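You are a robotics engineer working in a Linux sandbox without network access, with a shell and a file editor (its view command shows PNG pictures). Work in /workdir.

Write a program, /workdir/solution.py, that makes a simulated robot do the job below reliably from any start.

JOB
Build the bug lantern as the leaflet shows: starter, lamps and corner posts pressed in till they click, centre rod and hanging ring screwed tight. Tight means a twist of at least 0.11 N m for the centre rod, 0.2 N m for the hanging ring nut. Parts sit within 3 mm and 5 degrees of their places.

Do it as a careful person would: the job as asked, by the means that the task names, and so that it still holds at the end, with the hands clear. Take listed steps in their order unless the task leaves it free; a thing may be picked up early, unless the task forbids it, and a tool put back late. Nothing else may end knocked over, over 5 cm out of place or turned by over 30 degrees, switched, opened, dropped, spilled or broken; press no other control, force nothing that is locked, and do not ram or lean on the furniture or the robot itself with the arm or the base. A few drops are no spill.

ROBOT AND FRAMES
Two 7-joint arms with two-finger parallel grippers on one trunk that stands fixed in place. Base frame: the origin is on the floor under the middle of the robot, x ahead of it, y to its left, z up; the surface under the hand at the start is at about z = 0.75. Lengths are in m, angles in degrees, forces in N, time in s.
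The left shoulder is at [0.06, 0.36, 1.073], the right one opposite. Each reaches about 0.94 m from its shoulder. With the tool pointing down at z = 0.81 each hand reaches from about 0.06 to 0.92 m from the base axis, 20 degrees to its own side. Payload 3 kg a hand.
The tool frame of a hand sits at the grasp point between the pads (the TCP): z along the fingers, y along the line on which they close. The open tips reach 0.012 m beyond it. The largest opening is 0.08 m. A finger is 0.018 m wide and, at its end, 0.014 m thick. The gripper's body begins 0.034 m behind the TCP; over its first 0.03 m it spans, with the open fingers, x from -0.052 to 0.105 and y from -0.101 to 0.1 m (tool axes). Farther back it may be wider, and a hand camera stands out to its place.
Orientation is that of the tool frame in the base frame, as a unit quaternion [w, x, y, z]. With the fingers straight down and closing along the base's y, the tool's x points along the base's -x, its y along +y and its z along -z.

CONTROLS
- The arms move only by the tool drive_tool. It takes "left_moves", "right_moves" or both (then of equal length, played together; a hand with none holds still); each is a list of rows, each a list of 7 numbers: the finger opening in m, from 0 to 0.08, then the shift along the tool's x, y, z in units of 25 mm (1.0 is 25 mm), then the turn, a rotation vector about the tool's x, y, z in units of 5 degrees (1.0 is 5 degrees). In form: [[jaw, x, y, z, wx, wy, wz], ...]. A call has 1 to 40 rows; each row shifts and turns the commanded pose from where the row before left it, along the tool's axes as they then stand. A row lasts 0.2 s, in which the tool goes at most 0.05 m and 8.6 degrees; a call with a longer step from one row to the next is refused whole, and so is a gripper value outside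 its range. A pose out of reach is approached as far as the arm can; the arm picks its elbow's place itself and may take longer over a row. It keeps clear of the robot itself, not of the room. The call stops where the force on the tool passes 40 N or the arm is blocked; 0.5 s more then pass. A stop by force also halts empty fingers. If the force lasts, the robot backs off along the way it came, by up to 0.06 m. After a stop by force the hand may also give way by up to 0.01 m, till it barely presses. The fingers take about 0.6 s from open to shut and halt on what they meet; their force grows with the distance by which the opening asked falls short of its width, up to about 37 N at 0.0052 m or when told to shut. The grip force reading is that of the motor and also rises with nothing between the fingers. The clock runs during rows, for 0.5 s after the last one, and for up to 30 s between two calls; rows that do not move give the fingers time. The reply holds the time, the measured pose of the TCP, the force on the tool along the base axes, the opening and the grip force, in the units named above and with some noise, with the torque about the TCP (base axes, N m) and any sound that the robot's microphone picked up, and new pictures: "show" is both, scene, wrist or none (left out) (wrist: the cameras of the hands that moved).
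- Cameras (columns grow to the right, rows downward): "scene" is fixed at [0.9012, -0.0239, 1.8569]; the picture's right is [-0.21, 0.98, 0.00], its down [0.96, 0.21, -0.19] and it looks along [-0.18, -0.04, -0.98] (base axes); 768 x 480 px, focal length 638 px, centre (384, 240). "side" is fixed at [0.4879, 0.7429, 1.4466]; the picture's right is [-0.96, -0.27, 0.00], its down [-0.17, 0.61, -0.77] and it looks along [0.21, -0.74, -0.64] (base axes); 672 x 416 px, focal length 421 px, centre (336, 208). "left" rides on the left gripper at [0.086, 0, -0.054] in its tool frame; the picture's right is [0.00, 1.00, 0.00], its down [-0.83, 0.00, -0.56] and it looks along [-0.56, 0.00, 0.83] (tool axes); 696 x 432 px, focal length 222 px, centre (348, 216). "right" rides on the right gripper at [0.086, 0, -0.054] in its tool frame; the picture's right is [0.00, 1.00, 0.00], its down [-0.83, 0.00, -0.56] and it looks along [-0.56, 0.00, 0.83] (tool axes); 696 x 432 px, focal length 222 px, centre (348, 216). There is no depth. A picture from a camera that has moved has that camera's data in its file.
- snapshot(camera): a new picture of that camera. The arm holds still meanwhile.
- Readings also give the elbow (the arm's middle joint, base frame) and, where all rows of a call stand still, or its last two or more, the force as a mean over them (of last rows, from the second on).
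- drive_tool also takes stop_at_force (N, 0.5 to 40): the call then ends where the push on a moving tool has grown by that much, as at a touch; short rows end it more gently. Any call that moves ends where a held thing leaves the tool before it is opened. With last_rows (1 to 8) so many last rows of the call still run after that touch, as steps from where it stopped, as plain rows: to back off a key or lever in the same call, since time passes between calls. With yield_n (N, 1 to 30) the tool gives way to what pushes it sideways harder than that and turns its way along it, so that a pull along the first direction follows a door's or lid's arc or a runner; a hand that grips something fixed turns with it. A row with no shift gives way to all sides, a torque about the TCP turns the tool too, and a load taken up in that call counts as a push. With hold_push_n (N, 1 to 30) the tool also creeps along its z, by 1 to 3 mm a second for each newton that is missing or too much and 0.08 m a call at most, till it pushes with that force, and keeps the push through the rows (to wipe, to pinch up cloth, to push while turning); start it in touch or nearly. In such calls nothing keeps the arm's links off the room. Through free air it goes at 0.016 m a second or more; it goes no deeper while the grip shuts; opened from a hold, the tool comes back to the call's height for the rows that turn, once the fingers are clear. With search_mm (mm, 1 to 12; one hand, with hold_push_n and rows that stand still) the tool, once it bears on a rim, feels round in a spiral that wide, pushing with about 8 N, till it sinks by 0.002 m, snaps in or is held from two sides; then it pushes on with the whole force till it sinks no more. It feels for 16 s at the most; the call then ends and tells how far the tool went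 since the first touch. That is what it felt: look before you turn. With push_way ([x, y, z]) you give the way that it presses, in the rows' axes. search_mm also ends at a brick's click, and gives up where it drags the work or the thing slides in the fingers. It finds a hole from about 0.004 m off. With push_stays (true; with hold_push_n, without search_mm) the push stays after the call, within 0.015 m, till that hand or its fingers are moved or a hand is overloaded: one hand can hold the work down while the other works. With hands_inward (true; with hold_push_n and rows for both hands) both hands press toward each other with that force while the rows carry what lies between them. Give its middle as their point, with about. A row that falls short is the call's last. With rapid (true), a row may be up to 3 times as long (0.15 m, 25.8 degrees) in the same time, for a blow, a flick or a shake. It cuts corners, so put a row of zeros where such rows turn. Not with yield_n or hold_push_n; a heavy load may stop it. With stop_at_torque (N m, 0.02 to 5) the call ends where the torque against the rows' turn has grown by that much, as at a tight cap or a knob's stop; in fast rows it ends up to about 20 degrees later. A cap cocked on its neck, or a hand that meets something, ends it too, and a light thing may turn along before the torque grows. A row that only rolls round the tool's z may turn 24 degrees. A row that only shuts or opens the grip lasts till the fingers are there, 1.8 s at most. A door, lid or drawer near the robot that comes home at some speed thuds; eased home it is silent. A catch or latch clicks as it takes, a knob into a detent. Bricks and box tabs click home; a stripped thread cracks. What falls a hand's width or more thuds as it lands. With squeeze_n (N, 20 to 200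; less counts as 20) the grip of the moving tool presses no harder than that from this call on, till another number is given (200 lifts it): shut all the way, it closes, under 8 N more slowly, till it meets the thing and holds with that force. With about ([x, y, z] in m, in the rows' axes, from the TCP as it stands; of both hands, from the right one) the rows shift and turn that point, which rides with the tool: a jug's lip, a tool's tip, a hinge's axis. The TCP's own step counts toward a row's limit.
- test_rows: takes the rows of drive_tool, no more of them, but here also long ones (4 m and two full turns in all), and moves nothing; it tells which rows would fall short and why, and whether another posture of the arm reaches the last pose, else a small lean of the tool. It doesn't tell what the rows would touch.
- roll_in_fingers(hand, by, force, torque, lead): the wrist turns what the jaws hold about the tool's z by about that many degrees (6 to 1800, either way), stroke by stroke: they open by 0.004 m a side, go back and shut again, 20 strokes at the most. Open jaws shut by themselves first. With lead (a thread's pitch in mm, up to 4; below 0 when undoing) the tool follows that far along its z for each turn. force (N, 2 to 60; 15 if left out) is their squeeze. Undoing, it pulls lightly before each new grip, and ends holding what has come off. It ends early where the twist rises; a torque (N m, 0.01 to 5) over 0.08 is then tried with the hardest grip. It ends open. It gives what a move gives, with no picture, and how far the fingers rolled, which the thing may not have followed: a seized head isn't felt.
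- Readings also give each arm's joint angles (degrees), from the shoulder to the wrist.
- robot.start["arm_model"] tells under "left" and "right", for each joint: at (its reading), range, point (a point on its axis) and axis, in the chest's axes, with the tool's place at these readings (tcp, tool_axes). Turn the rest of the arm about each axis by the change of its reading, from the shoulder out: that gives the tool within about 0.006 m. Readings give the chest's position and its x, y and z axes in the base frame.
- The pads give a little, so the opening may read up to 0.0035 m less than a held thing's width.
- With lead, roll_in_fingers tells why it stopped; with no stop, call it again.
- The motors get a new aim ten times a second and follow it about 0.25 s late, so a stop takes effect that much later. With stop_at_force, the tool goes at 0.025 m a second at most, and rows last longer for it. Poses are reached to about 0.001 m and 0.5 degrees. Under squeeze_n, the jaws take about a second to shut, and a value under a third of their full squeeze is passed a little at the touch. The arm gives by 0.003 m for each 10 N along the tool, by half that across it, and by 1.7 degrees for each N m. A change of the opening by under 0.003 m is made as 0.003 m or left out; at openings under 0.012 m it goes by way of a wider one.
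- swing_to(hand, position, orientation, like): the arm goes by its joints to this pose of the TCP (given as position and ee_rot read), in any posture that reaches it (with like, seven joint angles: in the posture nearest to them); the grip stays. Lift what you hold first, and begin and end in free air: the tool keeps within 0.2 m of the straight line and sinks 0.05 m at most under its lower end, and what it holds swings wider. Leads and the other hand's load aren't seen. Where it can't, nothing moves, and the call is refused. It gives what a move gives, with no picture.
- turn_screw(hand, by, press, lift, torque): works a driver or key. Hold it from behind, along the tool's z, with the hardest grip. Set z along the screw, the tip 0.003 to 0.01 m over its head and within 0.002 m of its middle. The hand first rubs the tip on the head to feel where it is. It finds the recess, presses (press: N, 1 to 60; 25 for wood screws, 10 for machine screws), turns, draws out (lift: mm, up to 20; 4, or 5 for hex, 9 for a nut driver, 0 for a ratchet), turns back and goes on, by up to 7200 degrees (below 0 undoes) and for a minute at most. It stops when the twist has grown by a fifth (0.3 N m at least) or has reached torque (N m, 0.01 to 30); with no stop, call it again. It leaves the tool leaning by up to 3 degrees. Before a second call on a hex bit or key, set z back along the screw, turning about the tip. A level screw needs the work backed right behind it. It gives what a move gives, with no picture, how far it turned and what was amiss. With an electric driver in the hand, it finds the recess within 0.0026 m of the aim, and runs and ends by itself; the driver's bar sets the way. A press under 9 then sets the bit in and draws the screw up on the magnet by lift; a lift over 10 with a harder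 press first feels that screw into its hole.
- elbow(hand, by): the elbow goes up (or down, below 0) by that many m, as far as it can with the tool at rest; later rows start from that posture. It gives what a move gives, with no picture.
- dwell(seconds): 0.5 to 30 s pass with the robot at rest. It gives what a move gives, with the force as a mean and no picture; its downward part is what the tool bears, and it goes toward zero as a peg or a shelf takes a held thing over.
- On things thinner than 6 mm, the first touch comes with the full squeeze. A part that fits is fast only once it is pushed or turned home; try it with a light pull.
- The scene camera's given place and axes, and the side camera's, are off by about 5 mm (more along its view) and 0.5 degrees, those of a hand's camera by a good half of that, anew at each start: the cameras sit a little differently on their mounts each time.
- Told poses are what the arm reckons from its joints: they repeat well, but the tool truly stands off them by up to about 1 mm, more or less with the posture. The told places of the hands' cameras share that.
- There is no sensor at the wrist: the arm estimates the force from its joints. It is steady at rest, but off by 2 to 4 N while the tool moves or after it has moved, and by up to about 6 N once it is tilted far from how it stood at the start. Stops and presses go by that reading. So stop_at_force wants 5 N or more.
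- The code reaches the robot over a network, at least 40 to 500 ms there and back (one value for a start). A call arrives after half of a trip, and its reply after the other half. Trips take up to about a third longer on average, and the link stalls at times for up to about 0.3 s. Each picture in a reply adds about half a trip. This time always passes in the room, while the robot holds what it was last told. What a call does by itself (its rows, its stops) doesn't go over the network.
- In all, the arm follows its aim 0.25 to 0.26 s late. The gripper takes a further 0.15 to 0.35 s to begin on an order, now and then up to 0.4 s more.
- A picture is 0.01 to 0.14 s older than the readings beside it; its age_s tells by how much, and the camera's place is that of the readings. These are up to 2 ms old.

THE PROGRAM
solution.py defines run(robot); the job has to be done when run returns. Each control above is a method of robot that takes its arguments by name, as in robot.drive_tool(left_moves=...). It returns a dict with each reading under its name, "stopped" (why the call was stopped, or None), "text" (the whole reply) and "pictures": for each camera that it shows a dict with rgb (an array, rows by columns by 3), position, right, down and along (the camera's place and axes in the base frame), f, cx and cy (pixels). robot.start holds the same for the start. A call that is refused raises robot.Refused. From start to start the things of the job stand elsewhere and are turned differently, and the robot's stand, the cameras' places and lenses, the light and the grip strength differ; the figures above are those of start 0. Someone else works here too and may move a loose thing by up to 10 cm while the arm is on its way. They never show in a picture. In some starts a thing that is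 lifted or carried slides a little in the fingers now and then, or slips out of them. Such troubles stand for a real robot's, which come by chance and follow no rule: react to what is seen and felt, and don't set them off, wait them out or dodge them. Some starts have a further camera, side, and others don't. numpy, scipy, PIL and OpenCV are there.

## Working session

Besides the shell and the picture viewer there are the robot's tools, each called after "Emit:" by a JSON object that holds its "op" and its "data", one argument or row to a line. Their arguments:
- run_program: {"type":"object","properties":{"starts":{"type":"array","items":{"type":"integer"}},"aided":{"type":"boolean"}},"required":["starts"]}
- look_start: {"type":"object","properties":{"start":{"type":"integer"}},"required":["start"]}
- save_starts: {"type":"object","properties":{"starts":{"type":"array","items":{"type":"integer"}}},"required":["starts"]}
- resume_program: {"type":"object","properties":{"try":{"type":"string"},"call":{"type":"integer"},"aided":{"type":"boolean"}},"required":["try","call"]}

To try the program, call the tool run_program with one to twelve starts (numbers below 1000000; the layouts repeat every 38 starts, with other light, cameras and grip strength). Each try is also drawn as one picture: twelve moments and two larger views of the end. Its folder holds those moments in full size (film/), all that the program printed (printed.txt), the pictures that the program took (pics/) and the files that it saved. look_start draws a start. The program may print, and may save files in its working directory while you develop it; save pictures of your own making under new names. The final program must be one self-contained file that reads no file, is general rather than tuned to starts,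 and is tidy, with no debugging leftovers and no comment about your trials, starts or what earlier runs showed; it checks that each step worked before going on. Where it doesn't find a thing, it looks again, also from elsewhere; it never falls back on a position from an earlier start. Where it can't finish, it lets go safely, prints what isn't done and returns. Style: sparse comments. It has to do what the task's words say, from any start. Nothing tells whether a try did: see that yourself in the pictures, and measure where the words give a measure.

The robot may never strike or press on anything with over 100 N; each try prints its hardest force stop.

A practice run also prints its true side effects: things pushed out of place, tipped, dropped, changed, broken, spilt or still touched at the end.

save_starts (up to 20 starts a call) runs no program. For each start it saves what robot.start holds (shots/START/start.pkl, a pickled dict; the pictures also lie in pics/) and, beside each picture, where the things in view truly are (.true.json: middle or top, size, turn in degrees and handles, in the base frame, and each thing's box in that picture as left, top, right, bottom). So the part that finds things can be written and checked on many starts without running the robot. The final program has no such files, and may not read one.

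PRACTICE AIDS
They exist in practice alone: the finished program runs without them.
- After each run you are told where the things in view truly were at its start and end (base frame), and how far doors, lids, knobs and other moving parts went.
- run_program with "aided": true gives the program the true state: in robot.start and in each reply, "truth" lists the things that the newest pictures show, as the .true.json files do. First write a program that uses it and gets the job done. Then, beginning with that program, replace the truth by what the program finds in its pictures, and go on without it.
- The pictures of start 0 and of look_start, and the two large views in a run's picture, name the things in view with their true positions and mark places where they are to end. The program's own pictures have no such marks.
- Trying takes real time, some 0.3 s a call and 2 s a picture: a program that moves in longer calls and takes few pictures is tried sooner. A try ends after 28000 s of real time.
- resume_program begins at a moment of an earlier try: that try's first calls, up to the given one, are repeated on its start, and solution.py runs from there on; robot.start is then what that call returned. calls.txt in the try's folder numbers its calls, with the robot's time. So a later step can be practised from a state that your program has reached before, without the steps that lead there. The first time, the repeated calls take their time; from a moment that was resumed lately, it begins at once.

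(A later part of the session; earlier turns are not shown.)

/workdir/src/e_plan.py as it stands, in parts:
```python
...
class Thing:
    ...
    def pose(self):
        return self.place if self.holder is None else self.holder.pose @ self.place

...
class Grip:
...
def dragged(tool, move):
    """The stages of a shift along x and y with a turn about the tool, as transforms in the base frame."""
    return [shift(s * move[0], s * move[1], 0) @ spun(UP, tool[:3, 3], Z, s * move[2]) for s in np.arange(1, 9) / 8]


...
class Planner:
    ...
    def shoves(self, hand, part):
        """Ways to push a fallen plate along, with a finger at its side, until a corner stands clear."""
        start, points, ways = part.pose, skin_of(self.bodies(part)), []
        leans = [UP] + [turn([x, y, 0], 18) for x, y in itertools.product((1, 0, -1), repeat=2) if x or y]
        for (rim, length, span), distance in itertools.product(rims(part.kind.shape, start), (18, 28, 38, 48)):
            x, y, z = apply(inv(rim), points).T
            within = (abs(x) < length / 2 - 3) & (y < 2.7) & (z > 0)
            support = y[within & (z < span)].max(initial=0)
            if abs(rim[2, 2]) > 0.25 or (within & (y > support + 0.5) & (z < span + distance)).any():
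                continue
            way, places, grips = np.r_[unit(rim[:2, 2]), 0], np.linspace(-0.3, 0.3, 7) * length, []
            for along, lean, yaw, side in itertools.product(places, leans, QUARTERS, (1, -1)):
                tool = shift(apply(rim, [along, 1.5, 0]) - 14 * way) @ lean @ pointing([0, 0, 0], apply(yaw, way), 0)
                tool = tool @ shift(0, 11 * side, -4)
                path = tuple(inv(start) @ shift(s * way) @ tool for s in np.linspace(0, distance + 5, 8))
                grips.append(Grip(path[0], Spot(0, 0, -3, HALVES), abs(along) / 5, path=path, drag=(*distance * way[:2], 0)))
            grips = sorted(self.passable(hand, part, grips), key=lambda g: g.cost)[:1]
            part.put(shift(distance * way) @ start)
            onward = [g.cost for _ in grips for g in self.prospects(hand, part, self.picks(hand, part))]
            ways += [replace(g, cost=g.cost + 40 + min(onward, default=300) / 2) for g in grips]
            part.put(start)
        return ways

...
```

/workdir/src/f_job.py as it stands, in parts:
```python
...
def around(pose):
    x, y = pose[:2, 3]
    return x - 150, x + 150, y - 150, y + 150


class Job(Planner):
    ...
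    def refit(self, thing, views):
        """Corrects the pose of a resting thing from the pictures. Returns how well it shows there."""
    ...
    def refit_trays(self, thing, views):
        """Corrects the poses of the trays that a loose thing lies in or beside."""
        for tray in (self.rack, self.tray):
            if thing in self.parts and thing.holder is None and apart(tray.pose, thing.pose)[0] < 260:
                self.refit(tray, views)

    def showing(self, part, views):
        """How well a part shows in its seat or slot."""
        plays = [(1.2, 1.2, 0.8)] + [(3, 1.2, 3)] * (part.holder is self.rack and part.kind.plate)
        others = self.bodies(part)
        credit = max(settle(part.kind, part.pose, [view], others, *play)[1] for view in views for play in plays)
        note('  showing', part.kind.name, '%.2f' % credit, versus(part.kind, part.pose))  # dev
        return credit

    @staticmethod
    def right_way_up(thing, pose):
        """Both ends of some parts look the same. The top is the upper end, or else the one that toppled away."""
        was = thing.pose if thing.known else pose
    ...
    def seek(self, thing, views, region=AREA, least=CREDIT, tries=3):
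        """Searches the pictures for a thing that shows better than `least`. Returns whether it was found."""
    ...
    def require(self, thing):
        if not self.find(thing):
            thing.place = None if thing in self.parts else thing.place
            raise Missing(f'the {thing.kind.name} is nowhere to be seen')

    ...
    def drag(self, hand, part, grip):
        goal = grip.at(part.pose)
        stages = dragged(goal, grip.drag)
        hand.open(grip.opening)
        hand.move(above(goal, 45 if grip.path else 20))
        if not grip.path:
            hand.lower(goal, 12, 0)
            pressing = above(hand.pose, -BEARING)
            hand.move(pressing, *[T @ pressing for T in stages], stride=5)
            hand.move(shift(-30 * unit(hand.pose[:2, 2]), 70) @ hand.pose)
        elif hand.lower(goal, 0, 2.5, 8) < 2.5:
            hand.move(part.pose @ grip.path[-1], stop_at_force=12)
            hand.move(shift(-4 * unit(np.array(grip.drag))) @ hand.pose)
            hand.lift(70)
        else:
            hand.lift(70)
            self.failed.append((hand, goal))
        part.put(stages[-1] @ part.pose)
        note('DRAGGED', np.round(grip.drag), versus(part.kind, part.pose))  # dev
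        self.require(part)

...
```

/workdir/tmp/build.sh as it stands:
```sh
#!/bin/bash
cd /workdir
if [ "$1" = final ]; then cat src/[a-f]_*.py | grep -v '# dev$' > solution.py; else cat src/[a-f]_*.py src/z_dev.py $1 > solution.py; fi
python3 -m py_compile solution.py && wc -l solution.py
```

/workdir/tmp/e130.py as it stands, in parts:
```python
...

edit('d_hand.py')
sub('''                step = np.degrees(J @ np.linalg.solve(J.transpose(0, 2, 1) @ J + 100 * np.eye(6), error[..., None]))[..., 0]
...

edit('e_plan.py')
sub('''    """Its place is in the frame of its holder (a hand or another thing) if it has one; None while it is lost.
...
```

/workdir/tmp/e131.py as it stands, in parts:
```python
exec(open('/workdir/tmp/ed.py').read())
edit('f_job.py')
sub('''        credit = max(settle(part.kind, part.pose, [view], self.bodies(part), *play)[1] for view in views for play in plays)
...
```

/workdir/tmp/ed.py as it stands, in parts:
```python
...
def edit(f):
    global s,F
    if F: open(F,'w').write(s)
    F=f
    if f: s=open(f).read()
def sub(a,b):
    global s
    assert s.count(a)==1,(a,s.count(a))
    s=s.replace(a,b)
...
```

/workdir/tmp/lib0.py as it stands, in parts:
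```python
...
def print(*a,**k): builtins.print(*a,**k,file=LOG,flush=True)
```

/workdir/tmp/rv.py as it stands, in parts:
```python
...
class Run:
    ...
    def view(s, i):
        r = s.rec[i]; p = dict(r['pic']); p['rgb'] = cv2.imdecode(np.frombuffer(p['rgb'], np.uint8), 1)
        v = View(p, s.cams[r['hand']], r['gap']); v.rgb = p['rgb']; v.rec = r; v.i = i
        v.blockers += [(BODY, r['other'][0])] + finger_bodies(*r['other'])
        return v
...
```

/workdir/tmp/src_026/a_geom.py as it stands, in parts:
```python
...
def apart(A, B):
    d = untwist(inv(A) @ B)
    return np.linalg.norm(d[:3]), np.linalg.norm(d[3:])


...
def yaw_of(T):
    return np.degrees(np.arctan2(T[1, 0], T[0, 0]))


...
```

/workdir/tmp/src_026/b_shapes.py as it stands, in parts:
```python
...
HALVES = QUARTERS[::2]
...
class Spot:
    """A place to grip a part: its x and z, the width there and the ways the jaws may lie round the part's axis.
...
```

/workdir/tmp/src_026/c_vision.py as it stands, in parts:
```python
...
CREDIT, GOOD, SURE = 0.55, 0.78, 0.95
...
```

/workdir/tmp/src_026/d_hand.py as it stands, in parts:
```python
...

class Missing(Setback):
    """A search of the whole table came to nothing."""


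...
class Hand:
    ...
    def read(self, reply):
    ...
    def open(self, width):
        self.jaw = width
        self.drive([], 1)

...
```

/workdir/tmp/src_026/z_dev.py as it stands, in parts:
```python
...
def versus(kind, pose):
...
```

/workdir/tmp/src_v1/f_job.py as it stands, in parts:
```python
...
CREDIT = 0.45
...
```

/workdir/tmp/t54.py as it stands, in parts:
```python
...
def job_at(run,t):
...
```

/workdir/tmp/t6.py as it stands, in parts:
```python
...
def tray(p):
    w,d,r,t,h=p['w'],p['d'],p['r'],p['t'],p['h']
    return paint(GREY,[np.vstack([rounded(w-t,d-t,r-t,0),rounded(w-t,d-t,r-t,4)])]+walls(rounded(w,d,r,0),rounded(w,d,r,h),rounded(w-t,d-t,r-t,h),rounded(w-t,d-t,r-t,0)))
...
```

View /workdir/tmp/a.jpg

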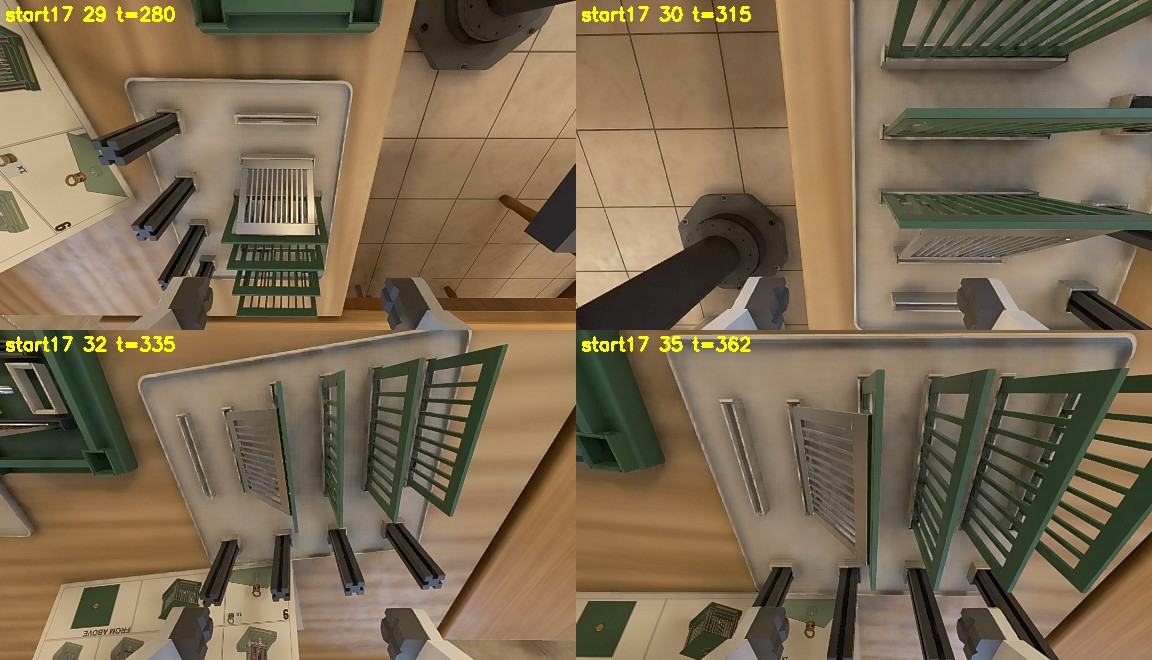

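```bash
cd /workdir/src; cat > /tmp/e.py <<'EOF'
exec(open('/workdir/tmp/ed.py').read())
edit('f_job.py')
sub("""                self.refit(tray, views)
""","""                credit = self.refit(tray, views)
                if credit < GOOD:
                    self.seek(tray, views, around(tray.pose), max(CREDIT, credit + 0.08), 1)
""")
sub("""        stages = dragged(goal, grip.drag)
""","""        stages, rack = dragged(goal, grip.drag), self.rack.pose
""")
sub("""versus(part.kind, part.pose))  # dev
        self.require(part)

    def let_go""","""versus(part.kind, part.pose))  # dev
        self.require(part)
        if apart(rack, self.rack.pose)[0] > 20:
            raise Impasse(f'the rack slides along with the {part.kind.name}')

    def let_go""")
s=s.replace('Missing','Impasse')
edit('d_hand.py')
sub('''class Missing(Setback):
    """A search of the whole table came to nothing."""''','''class Impasse(Setback):
    """A setback that is not worth many more tries."""''')
edit('e_plan.py')
sub("""                grips.append(Grip(path[0], Spot(0, 0, -3, HALVES), abs(along) / 5, path=path, drag=(*distance * way[:2], 0)))
""","""                grips.append(Grip(path[0], Spot(0, 0, 0, HALVES), abs(along) / 5, spare=9, path=path,
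                                  drag=(*distance * way[:2], 0)))
""")
sub("""            support = y[within & (z < span)].max(initial=0)
            if abs(rim[2, 2]) > 0.25 or (within & (y > support + 0.5) & (z < span + distance)).any():
""","""            hindered = within & (y > y[within & (z < span)].max(initial=0) + 0.5) & (z < span + distance)
            if abs(rim[2, 2]) > 0.25 or hindered.any():
""")
edit(None)
EOF
python3 /tmp/e.py; cd ../tmp; cat > t131.py <<'EOF'
exec(open('t54.py').read().split("if __name__")[0])
np.set_printoptions(precision=1)
import time
def log_fit(job,t,pose,c,tag='refit'): print('  ',tag,t.kind.name,round(c,2),pose is not None and (pose[:3,3],round(yaw_of(pose),1)))
for run,t,n in (('027_start17',349,4),('027_start17',363,1),('025_start1019',682,4),('025_start1019',618,1),('025_start1012',590,1),('025_start1018',1200,1)):
    R,i,J=job_at(run,t)
    p=[p for p in J.parts if p.holder is None and p.kind.name in (('wire grid',) if '1012' not in run and '1018' not in run else ('lamp','hanging ring'))][0]; p.fallen=p.kind.plate
    V=[R.view(k) for k in range(i-n+1,i+1)]
    print(run,t,p.kind.name); t0=time.time(); J.refit_trays(p,V); print('   %.1fs'%(time.time()-t0))
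EOF
OMP_NUM_THREADS=1 python3 t131.py; OMP_NUM_THREADS=1 python3 t129.py 24_31_grid1 24_25_panel0 | cut -c1-150
```

```text
027_start17 349 wire grid
   refit rack 0.44 (array([703.9, 388. , 749.4]), np.float64(6.9))
   seek rack 1.06 (array([748.9, 392.7, 750.2]), np.float64(7.0))
   refit rack 1.05 (array([749.3, 392.8, 750. ]), np.float64(7.1))
   2.6s
027_start17 363 wire grid
   refit rack 0.6 (array([704.7, 387.6, 749.6]), np.float64(7.5))
   seek rack 1.08 (array([749.7, 393. , 749.6]), np.float64(7.2))
   refit rack 1.07 (array([749.8, 392.8, 749.9]), np.float64(7.3))
   1.5s
025_start1019 682 wire grid
   refit rack 0.68 (array([730. , 338.3, 750.5]), np.float64(0.5))
   seek rack 0.69 (array([730.1, 337.9, 751.3]), np.float64(0.3))
   2.4s
025_start1019 618 wire grid
   refit rack 0.95 (array([710.6, 329.7, 750.7]), np.float64(0.0))
   0.2s
025_start1012 590 lamp
   refit tray 1.04 (array([ 704.3, -237.9,  749.2]), np.float64(2.3))
   0.1s
025_start1018 1200 hanging ring
   refit tray 1.01 (array([ 709.2, -182.8,  751.2]), np.float64(4.7))
   0.1s
24_31_grid1   mid [-26. -45.  49.] n [ -0. -86.  50.] z [-1. 50. 86.] shove 68 lean 18 [48. -0.  0.] 15s
      then (35, None)
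24_25_panel0  mid [-44. 190.   8.] n [-1. 16. 99.] z [  1.  99. -16.] shove 73 lean 0 [-48.   0.   0.] 10s
      then (49, None)
```

```bash
cd /workdir && tmp/build.sh final; python3 tmp/lint.py; wc -l solution.py
```

```text
2291 solution.py
unused top ['run']
attrs stored never read set()
undefined top side
undefined top s
undefined top c
undefined top b
undefined top a
undefined top y
undefined top roll
undefined top dip
undefined top x
undefined top z
undefined top T
undefined top lying
undefined top k
120 2291
2291 solution.py
```

```bash
cd /workdir && tmp/build.sh && wc -l solution.py && grep -n "open(" solution.py | head; cp -r src tmp/src_028
```

```text
2462 solution.py
2462 solution.py
1079:    def open(self, width):
1941:            hand.open(0)
1974:        hand.open(grip.opening)
1979:            hand.open(grip.opening)
2000:        taker.open(grip.opening)
2003:            taker.open(grip.opening)
2009:        giver.open(giver.grip.opening)
2016:        hand.open(grip.opening)
2039:        hand.open(hand.grip.release)
2059:        hand.open(hand.grip.opening)
```

Emit:
{"op": "run_program", "data": {
  "starts": [1024,1025,1026,1027,1028,1029,1030,1031,1032,1033,1034,1035]
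}}

```text
start 1024: the program ran to its end; ended at 1350 s after 638 calls; force stops 0; side effects: none; picture: runs/028_start1024/film.png
truly, at the start (base frame, m): bug lantern base middle [0.718, 0.006, 0.773], turned -83.0 degrees; guard panel middle [0.668, 0.408, 0.806], turned 0.0 degrees; guard panel middle [0.668, 0.358, 0.806], turned 0.0 degrees; guard panel middle [0.668, 0.308, 0.806], turned 0.0 degrees; guard panel middle [0.668, 0.258, 0.806], turned 0.0 degrees; wire grid middle [0.668, 0.204, 0.804], turned 0.0 degrees; wire grid middle [0.668, 0.154, 0.804], turned 0.0 degrees; lantern roof middle [0.685, -0.212, 0.772], turned 0.0 degrees; corner post middle [0.795, 0.16, 0.814], turned 0.0 degrees; corner post middle [0.795, 0.24, 0.814], turned 0.0 degrees; corner post middle [0.795, 0.32, 0.814], turned 0.0 degrees; corner post middle [0.795, 0.4, 0.814], turned 0.0 degrees; violet lamp middle [0.728, -0.423, 0.806], turned 82.0 degrees; violet lamp middle [0.802, -0.426, 0.806], turned -1.0 degrees; lamp starter middle [0.62, -0.405, 0.771], turned 0.0 degrees; centre rod middle [0.805, -0.325, 0.834], turned 0.0 degrees
truly, at the end (base frame, m): bug lantern base middle [0.646, -0.001, 0.773], turned -101.0 degrees; guard panel middle [0.582, 0.013, 0.846], turned -101.0 degrees; guard panel middle [0.659, 0.064, 0.846], turned -11.0 degrees; guard panel middle [0.633, -0.065, 0.846], turned -11.0 degrees; guard panel middle [0.711, -0.013, 0.846], turned -101.0 degrees; wire grid middle [0.675, -0.006, 0.83], turned 79.0 degrees; wire grid middle [0.618, 0.005, 0.83], turned 79.0 degrees; lantern roof middle [0.646, 0.0, 0.912], turned -11.0 degrees; corner post middle [0.724, 0.051, 0.84], turned -11.0 degrees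; corner post middle [0.698, -0.079, 0.84], turned -11.0 degrees; corner post middle [0.568, -0.053, 0.84], turned -12.0 degrees; corner post middle [0.594, 0.077, 0.84], turned -102.0 degrees; violet lamp middle [0.653, 0.032, 0.833], turned 79.0 degrees; violet lamp middle [0.639, -0.034, 0.833], turned -101.0 degrees; lamp starter middle [0.599, 0.008, 0.797], turned 98.0 degrees; centre rod middle [0.646, -0.001, 0.86], turned 48.0 degrees

start 1025: the program ran to its end; ended at 1768 s after 817 calls; force stops 0; side effects: none; picture: runs/028_start1025/film.png
truly, at the start (base frame, m): bug lantern base middle [0.713, 0.05, 0.773], turned 79.0 degrees; guard panel middle [0.668, 0.458, 0.806], turned 0.0 degrees; guard panel middle [0.668, 0.408, 0.806], turned 0.0 degrees; guard panel middle [0.668, 0.358, 0.806], turned 0.0 degrees; guard panel middle [0.668, 0.308, 0.806], turned 0.0 degrees; wire grid middle [0.668, 0.254, 0.804], turned 0.0 degrees; wire grid middle [0.668, 0.204, 0.804], turned 0.0 degrees; lantern roof middle [0.685, -0.162, 0.772], turned 0.0 degrees; corner post middle [0.795, 0.21, 0.814], turned 0.0 degrees; corner post middle [0.795, 0.29, 0.814], turned 0.0 degrees; corner post middle [0.795, 0.37, 0.814], turned 0.0 degrees; corner post middle [0.795, 0.45, 0.814], turned 0.0 degrees; violet lamp middle [0.786, -0.38, 0.806], turned 99.0 degrees; violet lamp middle [0.897, -0.326, 0.758], turned -134.0 degrees; lamp starter middle [0.62, -0.355, 0.771], turned 0.0 degrees; centre rod middle [0.805, -0.275, 0.834], turned 0.0 degrees
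truly, at the end (base frame, m): bug lantern base middle [0.661, 0.161, 0.786], turned 70.0 degrees; guard panel middle [0.724, 0.129, 0.855], turned -109.0 degrees; guard panel middle [0.6, 0.172, 0.861], turned -110.0 degrees; guard panel middle [0.683, 0.212, 0.867], turned -19.0 degrees; guard panel middle [0.639, 0.089, 0.849], turned 160.0 degrees; wire grid middle [0.691, 0.143, 0.841], turned -110.0 degrees; wire grid middle [0.636, 0.162, 0.843], turned -110.0 degrees; lantern roof middle [0.663, 0.141, 0.923], turned -19.0 degrees; corner post middle [0.746, 0.192, 0.858], turned -19.0 degrees; corner post middle [0.702, 0.068, 0.84], turned -20.0 degrees; corner post middle [0.621, 0.235, 0.864], turned -19.0 degrees; corner post middle [0.577, 0.112, 0.846], turned -20.0 degrees; violet lamp middle [0.673, 0.185, 0.849], turned -109.0 degrees; violet lamp middle [0.65, 0.121, 0.84], turned -110.0 degrees; lamp starter middle [0.707, 0.142, 0.807], turned -130.0 degrees; centre rod middle [0.661, 0.149, 0.872], turned 41.0 degrees

start 1026: the program ran to its end; ended at 1256 s after 656 calls; force stops 0; side effects: none; picture: runs/028_start1026/film.png
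truly, at the start (base frame, m): bug lantern base middle [0.753, -0.001, 0.773], turned -80.0 degrees; guard panel middle [0.668, 0.408, 0.806], turned 0.0 degrees; guard panel middle [0.668, 0.358, 0.806], turned 0.0 degrees; guard panel middle [0.668, 0.308, 0.806], turned 0.0 degrees; guard panel middle [0.668, 0.258, 0.806], turned 0.0 degrees; wire grid middle [0.668, 0.204, 0.804], turned 0.0 degrees; wire grid middle [0.668, 0.154, 0.804], turned 0.0 degrees; lantern roof middle [0.685, -0.212, 0.772], turned 0.0 degrees; corner post middle [0.795, 0.16, 0.814], turned 0.0 degrees; corner post middle [0.795, 0.24, 0.814], turned 0.0 degrees; corner post middle [0.795, 0.32, 0.814], turned 0.0 degrees; corner post middle [0.795, 0.4, 0.814], turned 0.0 degrees; violet lamp middle [0.909, -0.415, 0.758], turned 38.0 degrees; violet lamp middle [0.807, -0.427, 0.806], turned -85.0 degrees; lamp starter middle [0.62, -0.405, 0.771], turned 0.0 degrees; centre rod middle [0.805, -0.325, 0.834], turned 0.0 degrees
truly, at the end (base frame, m): bug lantern base middle [0.657, -0.002, 0.773], turned -91.0 degrees; guard panel middle [0.59, 0.0, 0.846], turned -91.0 degrees; guard panel middle [0.657, 0.064, 0.846], turned -1.0 degrees; guard panel middle [0.655, -0.068, 0.846], turned -1.0 degrees; guard panel middle [0.722, -0.004, 0.846], turned -91.0 degrees; wire grid middle [0.683, -0.002, 0.83], turned 89.0 degrees; wire grid middle [0.627, -0.002, 0.83], turned -91.0 degrees; lantern roof middle [0.657, -0.003, 0.912], turned -2.0 degrees; corner post middle [0.724, 0.063, 0.84], turned -1.0 degrees; corner post middle [0.721, -0.069, 0.84], turned -1.0 degrees; corner post middle [0.589, -0.067, 0.84], turned -1.0 degrees; corner post middle [0.592, 0.065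, 0.84], turned -1.0 degrees; violet lamp middle [0.656, -0.036, 0.833], turned -91.0 degrees; violet lamp middle [0.657, 0.032, 0.833], turned -91.0 degrees; lamp starter middle [0.609, -0.001, 0.797], turned 93.0 degrees; centre rod middle [0.657, -0.002, 0.86], turned 60.0 degrees

start 1027: the program ran to its end; ended at 1412 s after 699 calls; force stops 0; side effects: none; picture: runs/028_start1027/film.png
truly, at the start (base frame, m): bug lantern base middle [0.716, 0.094, 0.773], turned -92.0 degrees; guard panel middle [0.668, 0.508, 0.806], turned 0.0 degrees; guard panel middle [0.668, 0.458, 0.806], turned 0.0 degrees; guard panel middle [0.668, 0.408, 0.806], turned 0.0 degrees; guard panel middle [0.668, 0.358, 0.806], turned 0.0 degrees; wire grid middle [0.668, 0.304, 0.804], turned 0.0 degrees; wire grid middle [0.668, 0.254, 0.804], turned 0.0 degrees; lantern roof middle [0.657, -0.124, 0.772], turned 90.0 degrees; corner post middle [0.795, 0.26, 0.814], turned 0.0 degrees; corner post middle [0.795, 0.34, 0.814], turned 0.0 degrees; corner post middle [0.795, 0.42, 0.814], turned 0.0 degrees; corner post middle [0.795, 0.5, 0.814], turned 0.0 degrees; violet lamp middle [0.89, -0.207, 0.758], turned 97.0 degrees; violet lamp middle [0.755, -0.387, 0.758], turned -175.0 degrees; lamp starter middle [0.61, -0.303, 0.771], turned 0.0 degrees; centre rod middle [0.795, -0.223, 0.834], turned 0.0 degrees
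truly, at the end (base frame, m): bug lantern base middle [0.653, 0.091, 0.773], turned -96.0 degrees; guard panel middle [0.587, 0.098, 0.846], turned -96.0 degrees; guard panel middle [0.66, 0.157, 0.846], turned -6.0 degrees; guard panel middle [0.645, 0.026, 0.846], turned -6.0 degrees; guard panel middle [0.718, 0.084, 0.846], turned 83.0 degrees; wire grid middle [0.682, 0.088, 0.83], turned -96.0 degrees; wire grid middle [0.624, 0.094, 0.83], turned -96.0 degrees; lantern roof middle [0.652, 0.092, 0.912], turned 84.0 degrees; corner post middle [0.711, 0.018, 0.84], turned -7.0 degrees; corner post middle [0.595, 0.163, 0.84], turned -6.0 degrees; corner post middle [0.58, 0.032, 0.84], turned -7.0 degrees; corner post middle [0.726, 0.149, 0.84], turned -96.0 degrees; violet lamp middle [0.649, 0.057, 0.833], turned 84.0 degrees; violet lamp middle [0.657, 0.124, 0.833], turned -96.0 degrees; lamp starter middle [0.605, 0.096, 0.797], turned 51.0 degrees; centre rod middle [0.653, 0.091, 0.86], turned 54.0 degrees

start 1028: the program ran to its end; ended at 1325 s after 679 calls; force stops 0; side effects: none; picture: runs/028_start1028/film.png
truly, at the start (base frame, m): bug lantern base middle [0.732, 0.065, 0.773], turned -91.0 degrees; guard panel middle [0.668, 0.458, 0.806], turned 0.0 degrees; guard panel middle [0.668, 0.408, 0.806], turned 0.0 degrees; guard panel middle [0.668, 0.358, 0.806], turned 0.0 degrees; guard panel middle [0.668, 0.308, 0.806], turned 0.0 degrees; wire grid middle [0.668, 0.254, 0.804], turned 0.0 degrees; wire grid middle [0.668, 0.204, 0.804], turned 0.0 degrees; lantern roof middle [0.678, -0.172, 0.772], turned 0.0 degrees; corner post middle [0.795, 0.21, 0.814], turned 0.0 degrees; corner post middle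 [0.795, 0.29, 0.814], turned 0.0 degrees; corner post middle [0.795, 0.37, 0.814], turned 0.0 degrees; corner post middle [0.795, 0.45, 0.814], turned 0.0 degrees; violet lamp middle [0.902, -0.394, 0.758], turned 48.0 degrees; violet lamp middle [0.916, -0.192, 0.758], turned 70.0 degrees; lamp starter middle [0.612, -0.365, 0.771], turned 0.0 degrees; centre rod middle [0.797, -0.286, 0.834], turned 0.0 degrees
truly, at the end (base frame, m): bug lantern base middle [0.654, 0.045, 0.773], turned -91.0 degrees; guard panel middle [0.588, 0.047, 0.846], turned -91.0 degrees; guard panel middle [0.654, 0.111, 0.846], turned -1.0 degrees; guard panel middle [0.653, -0.022, 0.846], turned -1.0 degrees; guard panel middle [0.719, 0.044, 0.846], turned 89.0 degrees; wire grid middle [0.685, 0.045, 0.83], turned 89.0 degrees; wire grid middle [0.625, 0.046, 0.83], turned -91.0 degrees; lantern roof middle [0.655, 0.044, 0.912], turned -1.0 degrees; corner post middle [0.718, -0.022, 0.84], turned -1.0 degrees; corner post middle [0.589, 0.113, 0.84], turned -1.0 degrees; corner post middle [0.586, -0.019, 0.84], turned -92.0 degrees; corner post middle [0.721, 0.11, 0.84], turned -1.0 degrees; violet lamp middle [0.655, 0.079, 0.833], turned 88.0 degrees; violet lamp middle [0.653, 0.011, 0.833], turned -91.0 degrees; lamp starter middle [0.606, 0.046, 0.797], turned 64.0 degrees; centre rod middle [0.654, 0.045, 0.86], turned 59.0 degrees

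start 1029: the program ran to its end; ended at 1447 s after 779 calls; force stops 0; side effects: none; picture: runs/028_start1029/film.png
truly, at the start (base frame, m): bug lantern base middle [0.693, 0.056, 0.773], turned -91.0 degrees; guard panel middle [0.668, 0.458, 0.806], turned 0.0 degrees; guard panel middle [0.668, 0.408, 0.806], turned 0.0 degrees; guard panel middle [0.668, 0.358, 0.806], turned 0.0 degrees; guard panel middle [0.668, 0.308, 0.806], turned 0.0 degrees; wire grid middle [0.668, 0.254, 0.804], turned 0.0 degrees; wire grid middle [0.668, 0.204, 0.804], turned 0.0 degrees; lantern roof middle [0.685, -0.162, 0.772], turned 0.0 degrees; corner post middle [0.795, 0.21, 0.814], turned 0.0 degrees; corner post middle [0.795, 0.29, 0.814], turned 0.0 degrees; corner post middle [0.795, 0.37, 0.814], turned 0.0 degrees; corner post middle [0.795, 0.45, 0.814], turned 0.0 degrees; violet lamp middle [0.874, -0.203, 0.758], turned -99.0 degrees; violet lamp middle [0.879, -0.329, 0.758], turned -112.0 degrees; lamp starter middle [0.62, -0.355, 0.771], turned 0.0 degrees; centre rod middle [0.805, -0.275, 0.834], turned 0.0 degrees
truly, at the end (base frame, m): bug lantern base middle [0.657, 0.051, 0.773], turned -93.0 degrees; guard panel middle [0.591, 0.054, 0.846], turned 87.0 degrees; guard panel middle [0.722, 0.047, 0.846], turned 87.0 degrees; guard panel middle [0.662, 0.116, 0.846], turned -3.0 degrees; guard panel middle [0.654, -0.015, 0.846], turned -3.0 degrees; wire grid middle [0.686, 0.05, 0.83], turned 87.0 degrees; wire grid middle [0.628, 0.053, 0.83], turned -93.0 degrees; lantern roof middle [0.657, 0.05, 0.912], turned -3.0 degrees; corner post middle [0.719, -0.018, 0.84], turned -3.0 degrees; corner post middle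 [0.595, 0.121, 0.84], turned -3.0 degrees; corner post middle [0.588, -0.011, 0.84], turned -3.0 degrees; corner post middle [0.727, 0.113, 0.84], turned -3.0 degrees; violet lamp middle [0.655, 0.017, 0.833], turned -93.0 degrees; violet lamp middle [0.659, 0.085, 0.833], turned 87.0 degrees; lamp starter middle [0.609, 0.054, 0.797], turned 73.0 degrees; centre rod middle [0.657, 0.051, 0.86], turned 57.0 degrees

start 1030: the program ran to its end; ended at 1248 s after 645 calls; force stops 0; side effects: none; picture: runs/028_start1030/film.png
truly, at the start (base frame, m): bug lantern base middle [0.756, -0.008, 0.773], turned -92.0 degrees; guard panel middle [0.718, 0.408, 0.806], turned 0.0 degrees; guard panel middle [0.718, 0.358, 0.806], turned 0.0 degrees; guard panel middle [0.718, 0.308, 0.806], turned 0.0 degrees; guard panel middle [0.718, 0.258, 0.806], turned 0.0 degrees; wire grid middle [0.718, 0.204, 0.804], turned 0.0 degrees; wire grid middle [0.718, 0.154, 0.804], turned 0.0 degrees; lantern roof middle [0.735, -0.212, 0.772], turned 0.0 degrees; corner post middle [0.845, 0.16, 0.814], turned 0.0 degrees; corner post middle [0.845, 0.24, 0.814], turned 0.0 degrees; corner post middle [0.845, 0.32, 0.814], turned 0.0 degrees; corner post middle [0.845, 0.4, 0.814], turned 0.0 degrees; violet lamp middle [0.797, -0.487, 0.758], turned 175.0 degrees; violet lamp middle [0.953, -0.419, 0.758], turned -78.0 degrees; lamp starter middle [0.67, -0.405, 0.771], turned 0.0 degrees; centre rod middle [0.855, -0.325, 0.834], turned 0.0 degrees
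truly, at the end (base frame, m): bug lantern base middle [0.705, -0.003, 0.773], turned -92.0 degrees; guard panel middle [0.638, -0.001, 0.846], turned -92.0 degrees; guard panel middle [0.707, 0.063, 0.846], turned -2.0 degrees; guard panel middle [0.702, -0.068, 0.846], turned -2.0 degrees; guard panel middle [0.77, -0.006, 0.846], turned 88.0 degrees; wire grid middle [0.734, -0.004, 0.83], turned -92.0 degrees; wire grid middle [0.676, -0.003, 0.83], turned -92.0 degrees; lantern roof middle [0.705, -0.005, 0.912], turned -2.0 degrees; corner post middle [0.769, -0.072, 0.84], turned -2.0 degrees; corner post middle [0.637, -0.067, 0.84], turned -2.0 degrees; corner post middle [0.773, 0.06, 0.84], turned -2.0 degrees; corner post middle [0.642, 0.065, 0.84], turned -2.0 degrees; violet lamp middle [0.706, 0.031, 0.833], turned 88.0 degrees; violet lamp middle [0.704, -0.037, 0.833], turned -91.0 degrees; lamp starter middle [0.657, -0.002, 0.797], turned 66.0 degrees; centre rod middle [0.705, -0.003, 0.86], turned 58.0 degrees

start 1031: the program ran to its end; ended at 1163 s after 655 calls; force stops 0; side effects: none; picture: runs/028_start1031/film.png
truly, at the start (base frame, m): bug lantern base middle [0.736, 0.157, 0.773], turned -83.0 degrees; guard panel middle [0.668, 0.558, 0.806], turned 0.0 degrees; guard panel middle [0.668, 0.508, 0.806], turned 0.0 degrees; guard panel middle [0.668, 0.458, 0.806], turned 0.0 degrees; guard panel middle [0.668, 0.408, 0.806], turned 0.0 degrees; wire grid middle [0.668, 0.354, 0.804], turned 0.0 degrees; wire grid middle [0.668, 0.304, 0.804], turned 0.0 degrees; lantern roof middle [0.685, -0.062, 0.772], turned 0.0 degrees; corner post middle [0.795, 0.31, 0.814], turned 0.0 degrees; corner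 post middle [0.795, 0.39, 0.814], turned 0.0 degrees; corner post middle [0.795, 0.47, 0.814], turned 0.0 degrees; corner post middle [0.795, 0.55, 0.814], turned 0.0 degrees; violet lamp middle [0.895, -0.124, 0.758], turned -97.0 degrees; violet lamp middle [0.878, -0.185, 0.802], turned -117.0 degrees; lamp starter middle [0.62, -0.255, 0.771], turned 0.0 degrees; centre rod middle [0.805, -0.175, 0.834], turned 0.0 degrees
truly, at the end (base frame, m): bug lantern base middle [0.659, 0.143, 0.773], turned -92.0 degrees; guard panel middle [0.593, 0.145, 0.846], turned -92.0 degrees; guard panel middle [0.661, 0.209, 0.846], turned -2.0 degrees; guard panel middle [0.657, 0.077, 0.846], turned -2.0 degrees; guard panel middle [0.724, 0.14, 0.846], turned -92.0 degrees; wire grid middle [0.688, 0.142, 0.83], turned 88.0 degrees; wire grid middle [0.63, 0.144, 0.83], turned 88.0 degrees; lantern roof middle [0.66, 0.144, 0.912], turned -2.0 degrees; corner post middle [0.727, 0.207, 0.84], turned -2.0 degrees; corner post middle [0.595, 0.211, 0.84], turned -2.0 degrees; corner post middle [0.591, 0.079, 0.84], turned -2.0 degrees; corner post middle [0.723, 0.075, 0.84], turned -92.0 degrees; violet lamp middle [0.66, 0.177, 0.833], turned 89.0 degrees; violet lamp middle [0.658, 0.109, 0.833], turned -91.0 degrees; lamp starter middle [0.611, 0.145, 0.797], turned 117.0 degrees; centre rod middle [0.659, 0.143, 0.86], turned 57.0 degrees

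start 1032: the program ran to its end; ended at 1397 s after 691 calls; force stops 0; side effects: none; picture: runs/028_start1032/film.png
truly, at the start (base frame, m): bug lantern base middle [0.688, 0.095, 0.773], turned -96.0 degrees; guard panel middle [0.668, 0.508, 0.806], turned 0.0 degrees; guard panel middle [0.668, 0.458, 0.806], turned 0.0 degrees; guard panel middle [0.668, 0.408, 0.806], turned 0.0 degrees; guard panel middle [0.668, 0.358, 0.806], turned 0.0 degrees; wire grid middle [0.668, 0.304, 0.804], turned 0.0 degrees; wire grid middle [0.668, 0.254, 0.804], turned 0.0 degrees; lantern roof middle [0.685, -0.112, 0.772], turned 0.0 degrees; corner post middle [0.795, 0.26, 0.814], turned 0.0 degrees; corner post middle [0.795, 0.34, 0.814], turned 0.0 degrees; corner post middle [0.795, 0.42, 0.814], turned 0.0 degrees; corner post middle [0.795, 0.5, 0.814], turned 0.0 degrees; violet lamp middle [0.878, -0.263, 0.802], turned -175.0 degrees; violet lamp middle [0.911, -0.175, 0.758], turned 80.0 degrees; lamp starter middle [0.62, -0.305, 0.771], turned 0.0 degrees; centre rod middle [0.805, -0.225, 0.834], turned 0.0 degrees
truly, at the end (base frame, m): bug lantern base middle [0.655, 0.099, 0.773], turned -93.0 degrees; guard panel middle [0.59, 0.102, 0.846], turned -93.0 degrees; guard panel middle [0.658, 0.164, 0.846], turned -3.0 degrees; guard panel middle [0.652, 0.033, 0.846], turned -3.0 degrees; guard panel middle [0.721, 0.095, 0.846], turned -93.0 degrees; wire grid middle [0.684, 0.097, 0.83], turned 87.0 degrees; wire grid middle [0.626, 0.1, 0.83], turned 87.0 degrees; lantern roof middle [0.655, 0.099, 0.912], turned -3.0 degrees; corner post middle [0.592, 0.168, 0.84], turned -3.0 degrees; corner post middle [0.717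, 0.029, 0.84], turned -3.0 degrees; corner post middle [0.586, 0.036, 0.84], turned -2.0 degrees; corner post middle [0.724, 0.161, 0.84], turned -93.0 degrees; violet lamp middle [0.657, 0.132, 0.833], turned 86.0 degrees; violet lamp middle [0.653, 0.065, 0.833], turned -93.0 degrees; lamp starter middle [0.607, 0.101, 0.797], turned 66.0 degrees; centre rod middle [0.655, 0.098, 0.86], turned 61.0 degrees

start 1033: the program ran to its end; ended at 1242 s after 614 calls; force stops 0; side effects: none; picture: runs/028_start1033/film.png
truly, at the start (base frame, m): bug lantern base middle [0.76, 0.048, 0.773], turned -102.0 degrees; guard panel middle [0.668, 0.458, 0.806], turned 0.0 degrees; guard panel middle [0.668, 0.408, 0.806], turned 0.0 degrees; guard panel middle [0.668, 0.358, 0.806], turned 0.0 degrees; guard panel middle [0.668, 0.308, 0.806], turned 0.0 degrees; wire grid middle [0.668, 0.254, 0.804], turned 0.0 degrees; wire grid middle [0.668, 0.204, 0.804], turned 0.0 degrees; lantern roof middle [0.737, -0.153, 0.772], turned -178.0 degrees; corner post middle [0.795, 0.21, 0.814], turned 0.0 degrees; corner post middle [0.795, 0.29, 0.814], turned 0.0 degrees; corner post middle [0.795, 0.37, 0.814], turned 0.0 degrees; corner post middle [0.795, 0.45, 0.814], turned 0.0 degrees; violet lamp middle [0.862, -0.363, 0.758], turned 79.0 degrees; violet lamp middle [0.905, -0.259, 0.758], turned 113.0 degrees; lamp starter middle [0.62, -0.355, 0.771], turned 0.0 degrees; centre rod middle [0.805, -0.275, 0.834], turned 0.0 degrees
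truly, at the end (base frame, m): bug lantern base middle [0.655, 0.044, 0.773], turned -93.0 degrees; guard panel middle [0.72, 0.041, 0.846], turned -93.0 degrees; guard panel middle [0.658, 0.11, 0.846], turned -3.0 degrees; guard panel middle [0.651, -0.021, 0.846], turned -3.0 degrees; guard panel middle [0.589, 0.048, 0.846], turned -93.0 degrees; wire grid middle [0.684, 0.042, 0.83], turned 87.0 degrees; wire grid middle [0.626, 0.046, 0.83], turned -93.0 degrees; lantern roof middle [0.656, 0.043, 0.912], turned 177.0 degrees; corner post middle [0.724, 0.106, 0.84], turned -3.0 degrees; corner post middle [0.717, -0.026, 0.84], turned -3.0 degrees; corner post middle [0.592, 0.113, 0.84], turned -4.0 degrees; corner post middle [0.585, -0.018, 0.84], turned -3.0 degrees; violet lamp middle [0.653, 0.01, 0.833], turned -92.0 degrees; violet lamp middle [0.657, 0.078, 0.833], turned 86.0 degrees; lamp starter middle [0.607, 0.047, 0.797], turned 72.0 degrees; centre rod middle [0.655, 0.044, 0.86], turned 56.0 degrees

start 1034: the program ran to its end; ended at 1195 s after 636 calls; force stops 0; side effects: none; picture: runs/028_start1034/film.png
truly, at the start (base frame, m): bug lantern base middle [0.767, 0.042, 0.773], turned -86.0 degrees; guard panel middle [0.668, 0.458, 0.806], turned 0.0 degrees; guard panel middle [0.668, 0.408, 0.806], turned 0.0 degrees; guard panel middle [0.668, 0.358, 0.806], turned 0.0 degrees; guard panel middle [0.668, 0.308, 0.806], turned 0.0 degrees; wire grid middle [0.668, 0.254, 0.804], turned 0.0 degrees; wire grid middle [0.668, 0.204, 0.804], turned 0.0 degrees; lantern roof middle [0.713, -0.167, 0.772], turned -8.0 degrees; corner post middle [0.795, 0.21, 0.814], turned 0.0 degrees; corner post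 middle [0.795, 0.29, 0.814], turned 0.0 degrees; corner post middle [0.795, 0.37, 0.814], turned 0.0 degrees; corner post middle [0.795, 0.45, 0.814], turned 0.0 degrees; violet lamp middle [0.733, -0.347, 0.806], turned -1.0 degrees; violet lamp middle [0.899, -0.25, 0.758], turned -121.0 degrees; lamp starter middle [0.613, -0.36, 0.771], turned -1.0 degrees; centre rod middle [0.8, -0.284, 0.834], turned -1.0 degrees
truly, at the end (base frame, m): bug lantern base middle [0.658, 0.054, 0.773], turned -94.0 degrees; guard panel middle [0.592, 0.058, 0.846], turned -94.0 degrees; guard panel middle [0.663, 0.119, 0.846], turned -4.0 degrees; guard panel middle [0.654, -0.013, 0.846], turned -4.0 degrees; guard panel middle [0.723, 0.048, 0.846], turned -94.0 degrees; wire grid middle [0.687, 0.051, 0.83], turned 86.0 degrees; wire grid middle [0.627, 0.056, 0.83], turned -94.0 degrees; lantern roof middle [0.658, 0.054, 0.912], turned -4.0 degrees; corner post middle [0.719, -0.017, 0.84], turned -4.0 degrees; corner post middle [0.597, 0.124, 0.84], turned -4.0 degrees; corner post middle [0.588, -0.007, 0.84], turned -4.0 degrees; corner post middle [0.729, 0.115, 0.84], turned -94.0 degrees; violet lamp middle [0.661, 0.088, 0.833], turned -94.0 degrees; violet lamp middle [0.656, 0.02, 0.833], turned -95.0 degrees; lamp starter middle [0.61, 0.057, 0.797], turned 45.0 degrees; centre rod middle [0.658, 0.054, 0.86], turned 56.0 degrees

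start 1035: the program ran to its end; ended at 1379 s after 671 calls; force stops 0; side effects: none; picture: runs/028_start1035/film.png
truly, at the start (base frame, m): bug lantern base middle [0.716, 0.056, 0.773], turned -93.0 degrees; guard panel middle [0.668, 0.458, 0.806], turned 0.0 degrees; guard panel middle [0.668, 0.408, 0.806], turned 0.0 degrees; guard panel middle [0.668, 0.358, 0.806], turned 0.0 degrees; guard panel middle [0.668, 0.308, 0.806], turned 0.0 degrees; wire grid middle [0.668, 0.254, 0.804], turned 0.0 degrees; wire grid middle [0.668, 0.204, 0.804], turned 0.0 degrees; lantern roof middle [0.674, -0.169, 0.772], turned 175.0 degrees; corner post middle [0.795, 0.21, 0.814], turned 0.0 degrees; corner post middle [0.795, 0.29, 0.814], turned 0.0 degrees; corner post middle [0.795, 0.37, 0.814], turned 0.0 degrees; corner post middle [0.795, 0.45, 0.814], turned 0.0 degrees; violet lamp middle [0.893, -0.302, 0.758], turned 65.0 degrees; violet lamp middle [0.864, -0.191, 0.758], turned -80.0 degrees; lamp starter middle [0.62, -0.355, 0.771], turned 0.0 degrees; centre rod middle [0.805, -0.275, 0.834], turned 0.0 degrees
truly, at the end (base frame, m): bug lantern base middle [0.66, 0.052, 0.773], turned -92.0 degrees; guard panel middle [0.593, 0.054, 0.846], turned -92.0 degrees; guard panel middle [0.663, 0.118, 0.846], turned -2.0 degrees; guard panel middle [0.656, -0.015, 0.846], turned -2.0 degrees; guard panel middle [0.725, 0.048, 0.846], turned 88.0 degrees; wire grid middle [0.691, 0.05, 0.83], turned -92.0 degrees; wire grid middle [0.63, 0.052, 0.83], turned -92.0 degrees; lantern roof middle [0.659, 0.05, 0.912], turned 178.0 degrees; corner post middle [0.596, 0.12, 0.84], turned -2.0 degrees; corner post middle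 [0.723, -0.017, 0.84], turned -93.0 degrees; corner post middle [0.591, -0.012, 0.84], turned -2.0 degrees; corner post middle [0.728, 0.115, 0.84], turned -2.0 degrees; violet lamp middle [0.661, 0.086, 0.833], turned 88.0 degrees; violet lamp middle [0.658, 0.018, 0.833], turned 87.0 degrees; lamp starter middle [0.612, 0.053, 0.797], turned 78.0 degrees; centre rod middle [0.66, 0.052, 0.86], turned 58.0 degrees
```

```bash
cd /workdir; for d in runs/028_start*; do echo "== $d: $(grep -c . $d/printed.txt) lines; $(grep -i -E 'stopped:|not done|slip|Traceback' $d/printed.txt | cut -c1-140 | head -5)"; tail -n 2 $d/printed.txt | cut -c1-160; done
```

```text
== runs/028_start1024: 0 lines; 
== runs/028_start1025: 0 lines; 
== runs/028_start1026: 0 lines; 
== runs/028_start1027: 0 lines; 
== runs/028_start1028: 0 lines; 
== runs/028_start1029: 0 lines; 
== runs/028_start1030: 0 lines; 
== runs/028_start1031: 0 lines; 
== runs/028_start1032: 0 lines; 
== runs/028_start1033: 0 lines; 
== runs/028_start1034: 0 lines; 
== runs/028_start1035: 0 lines; 
```

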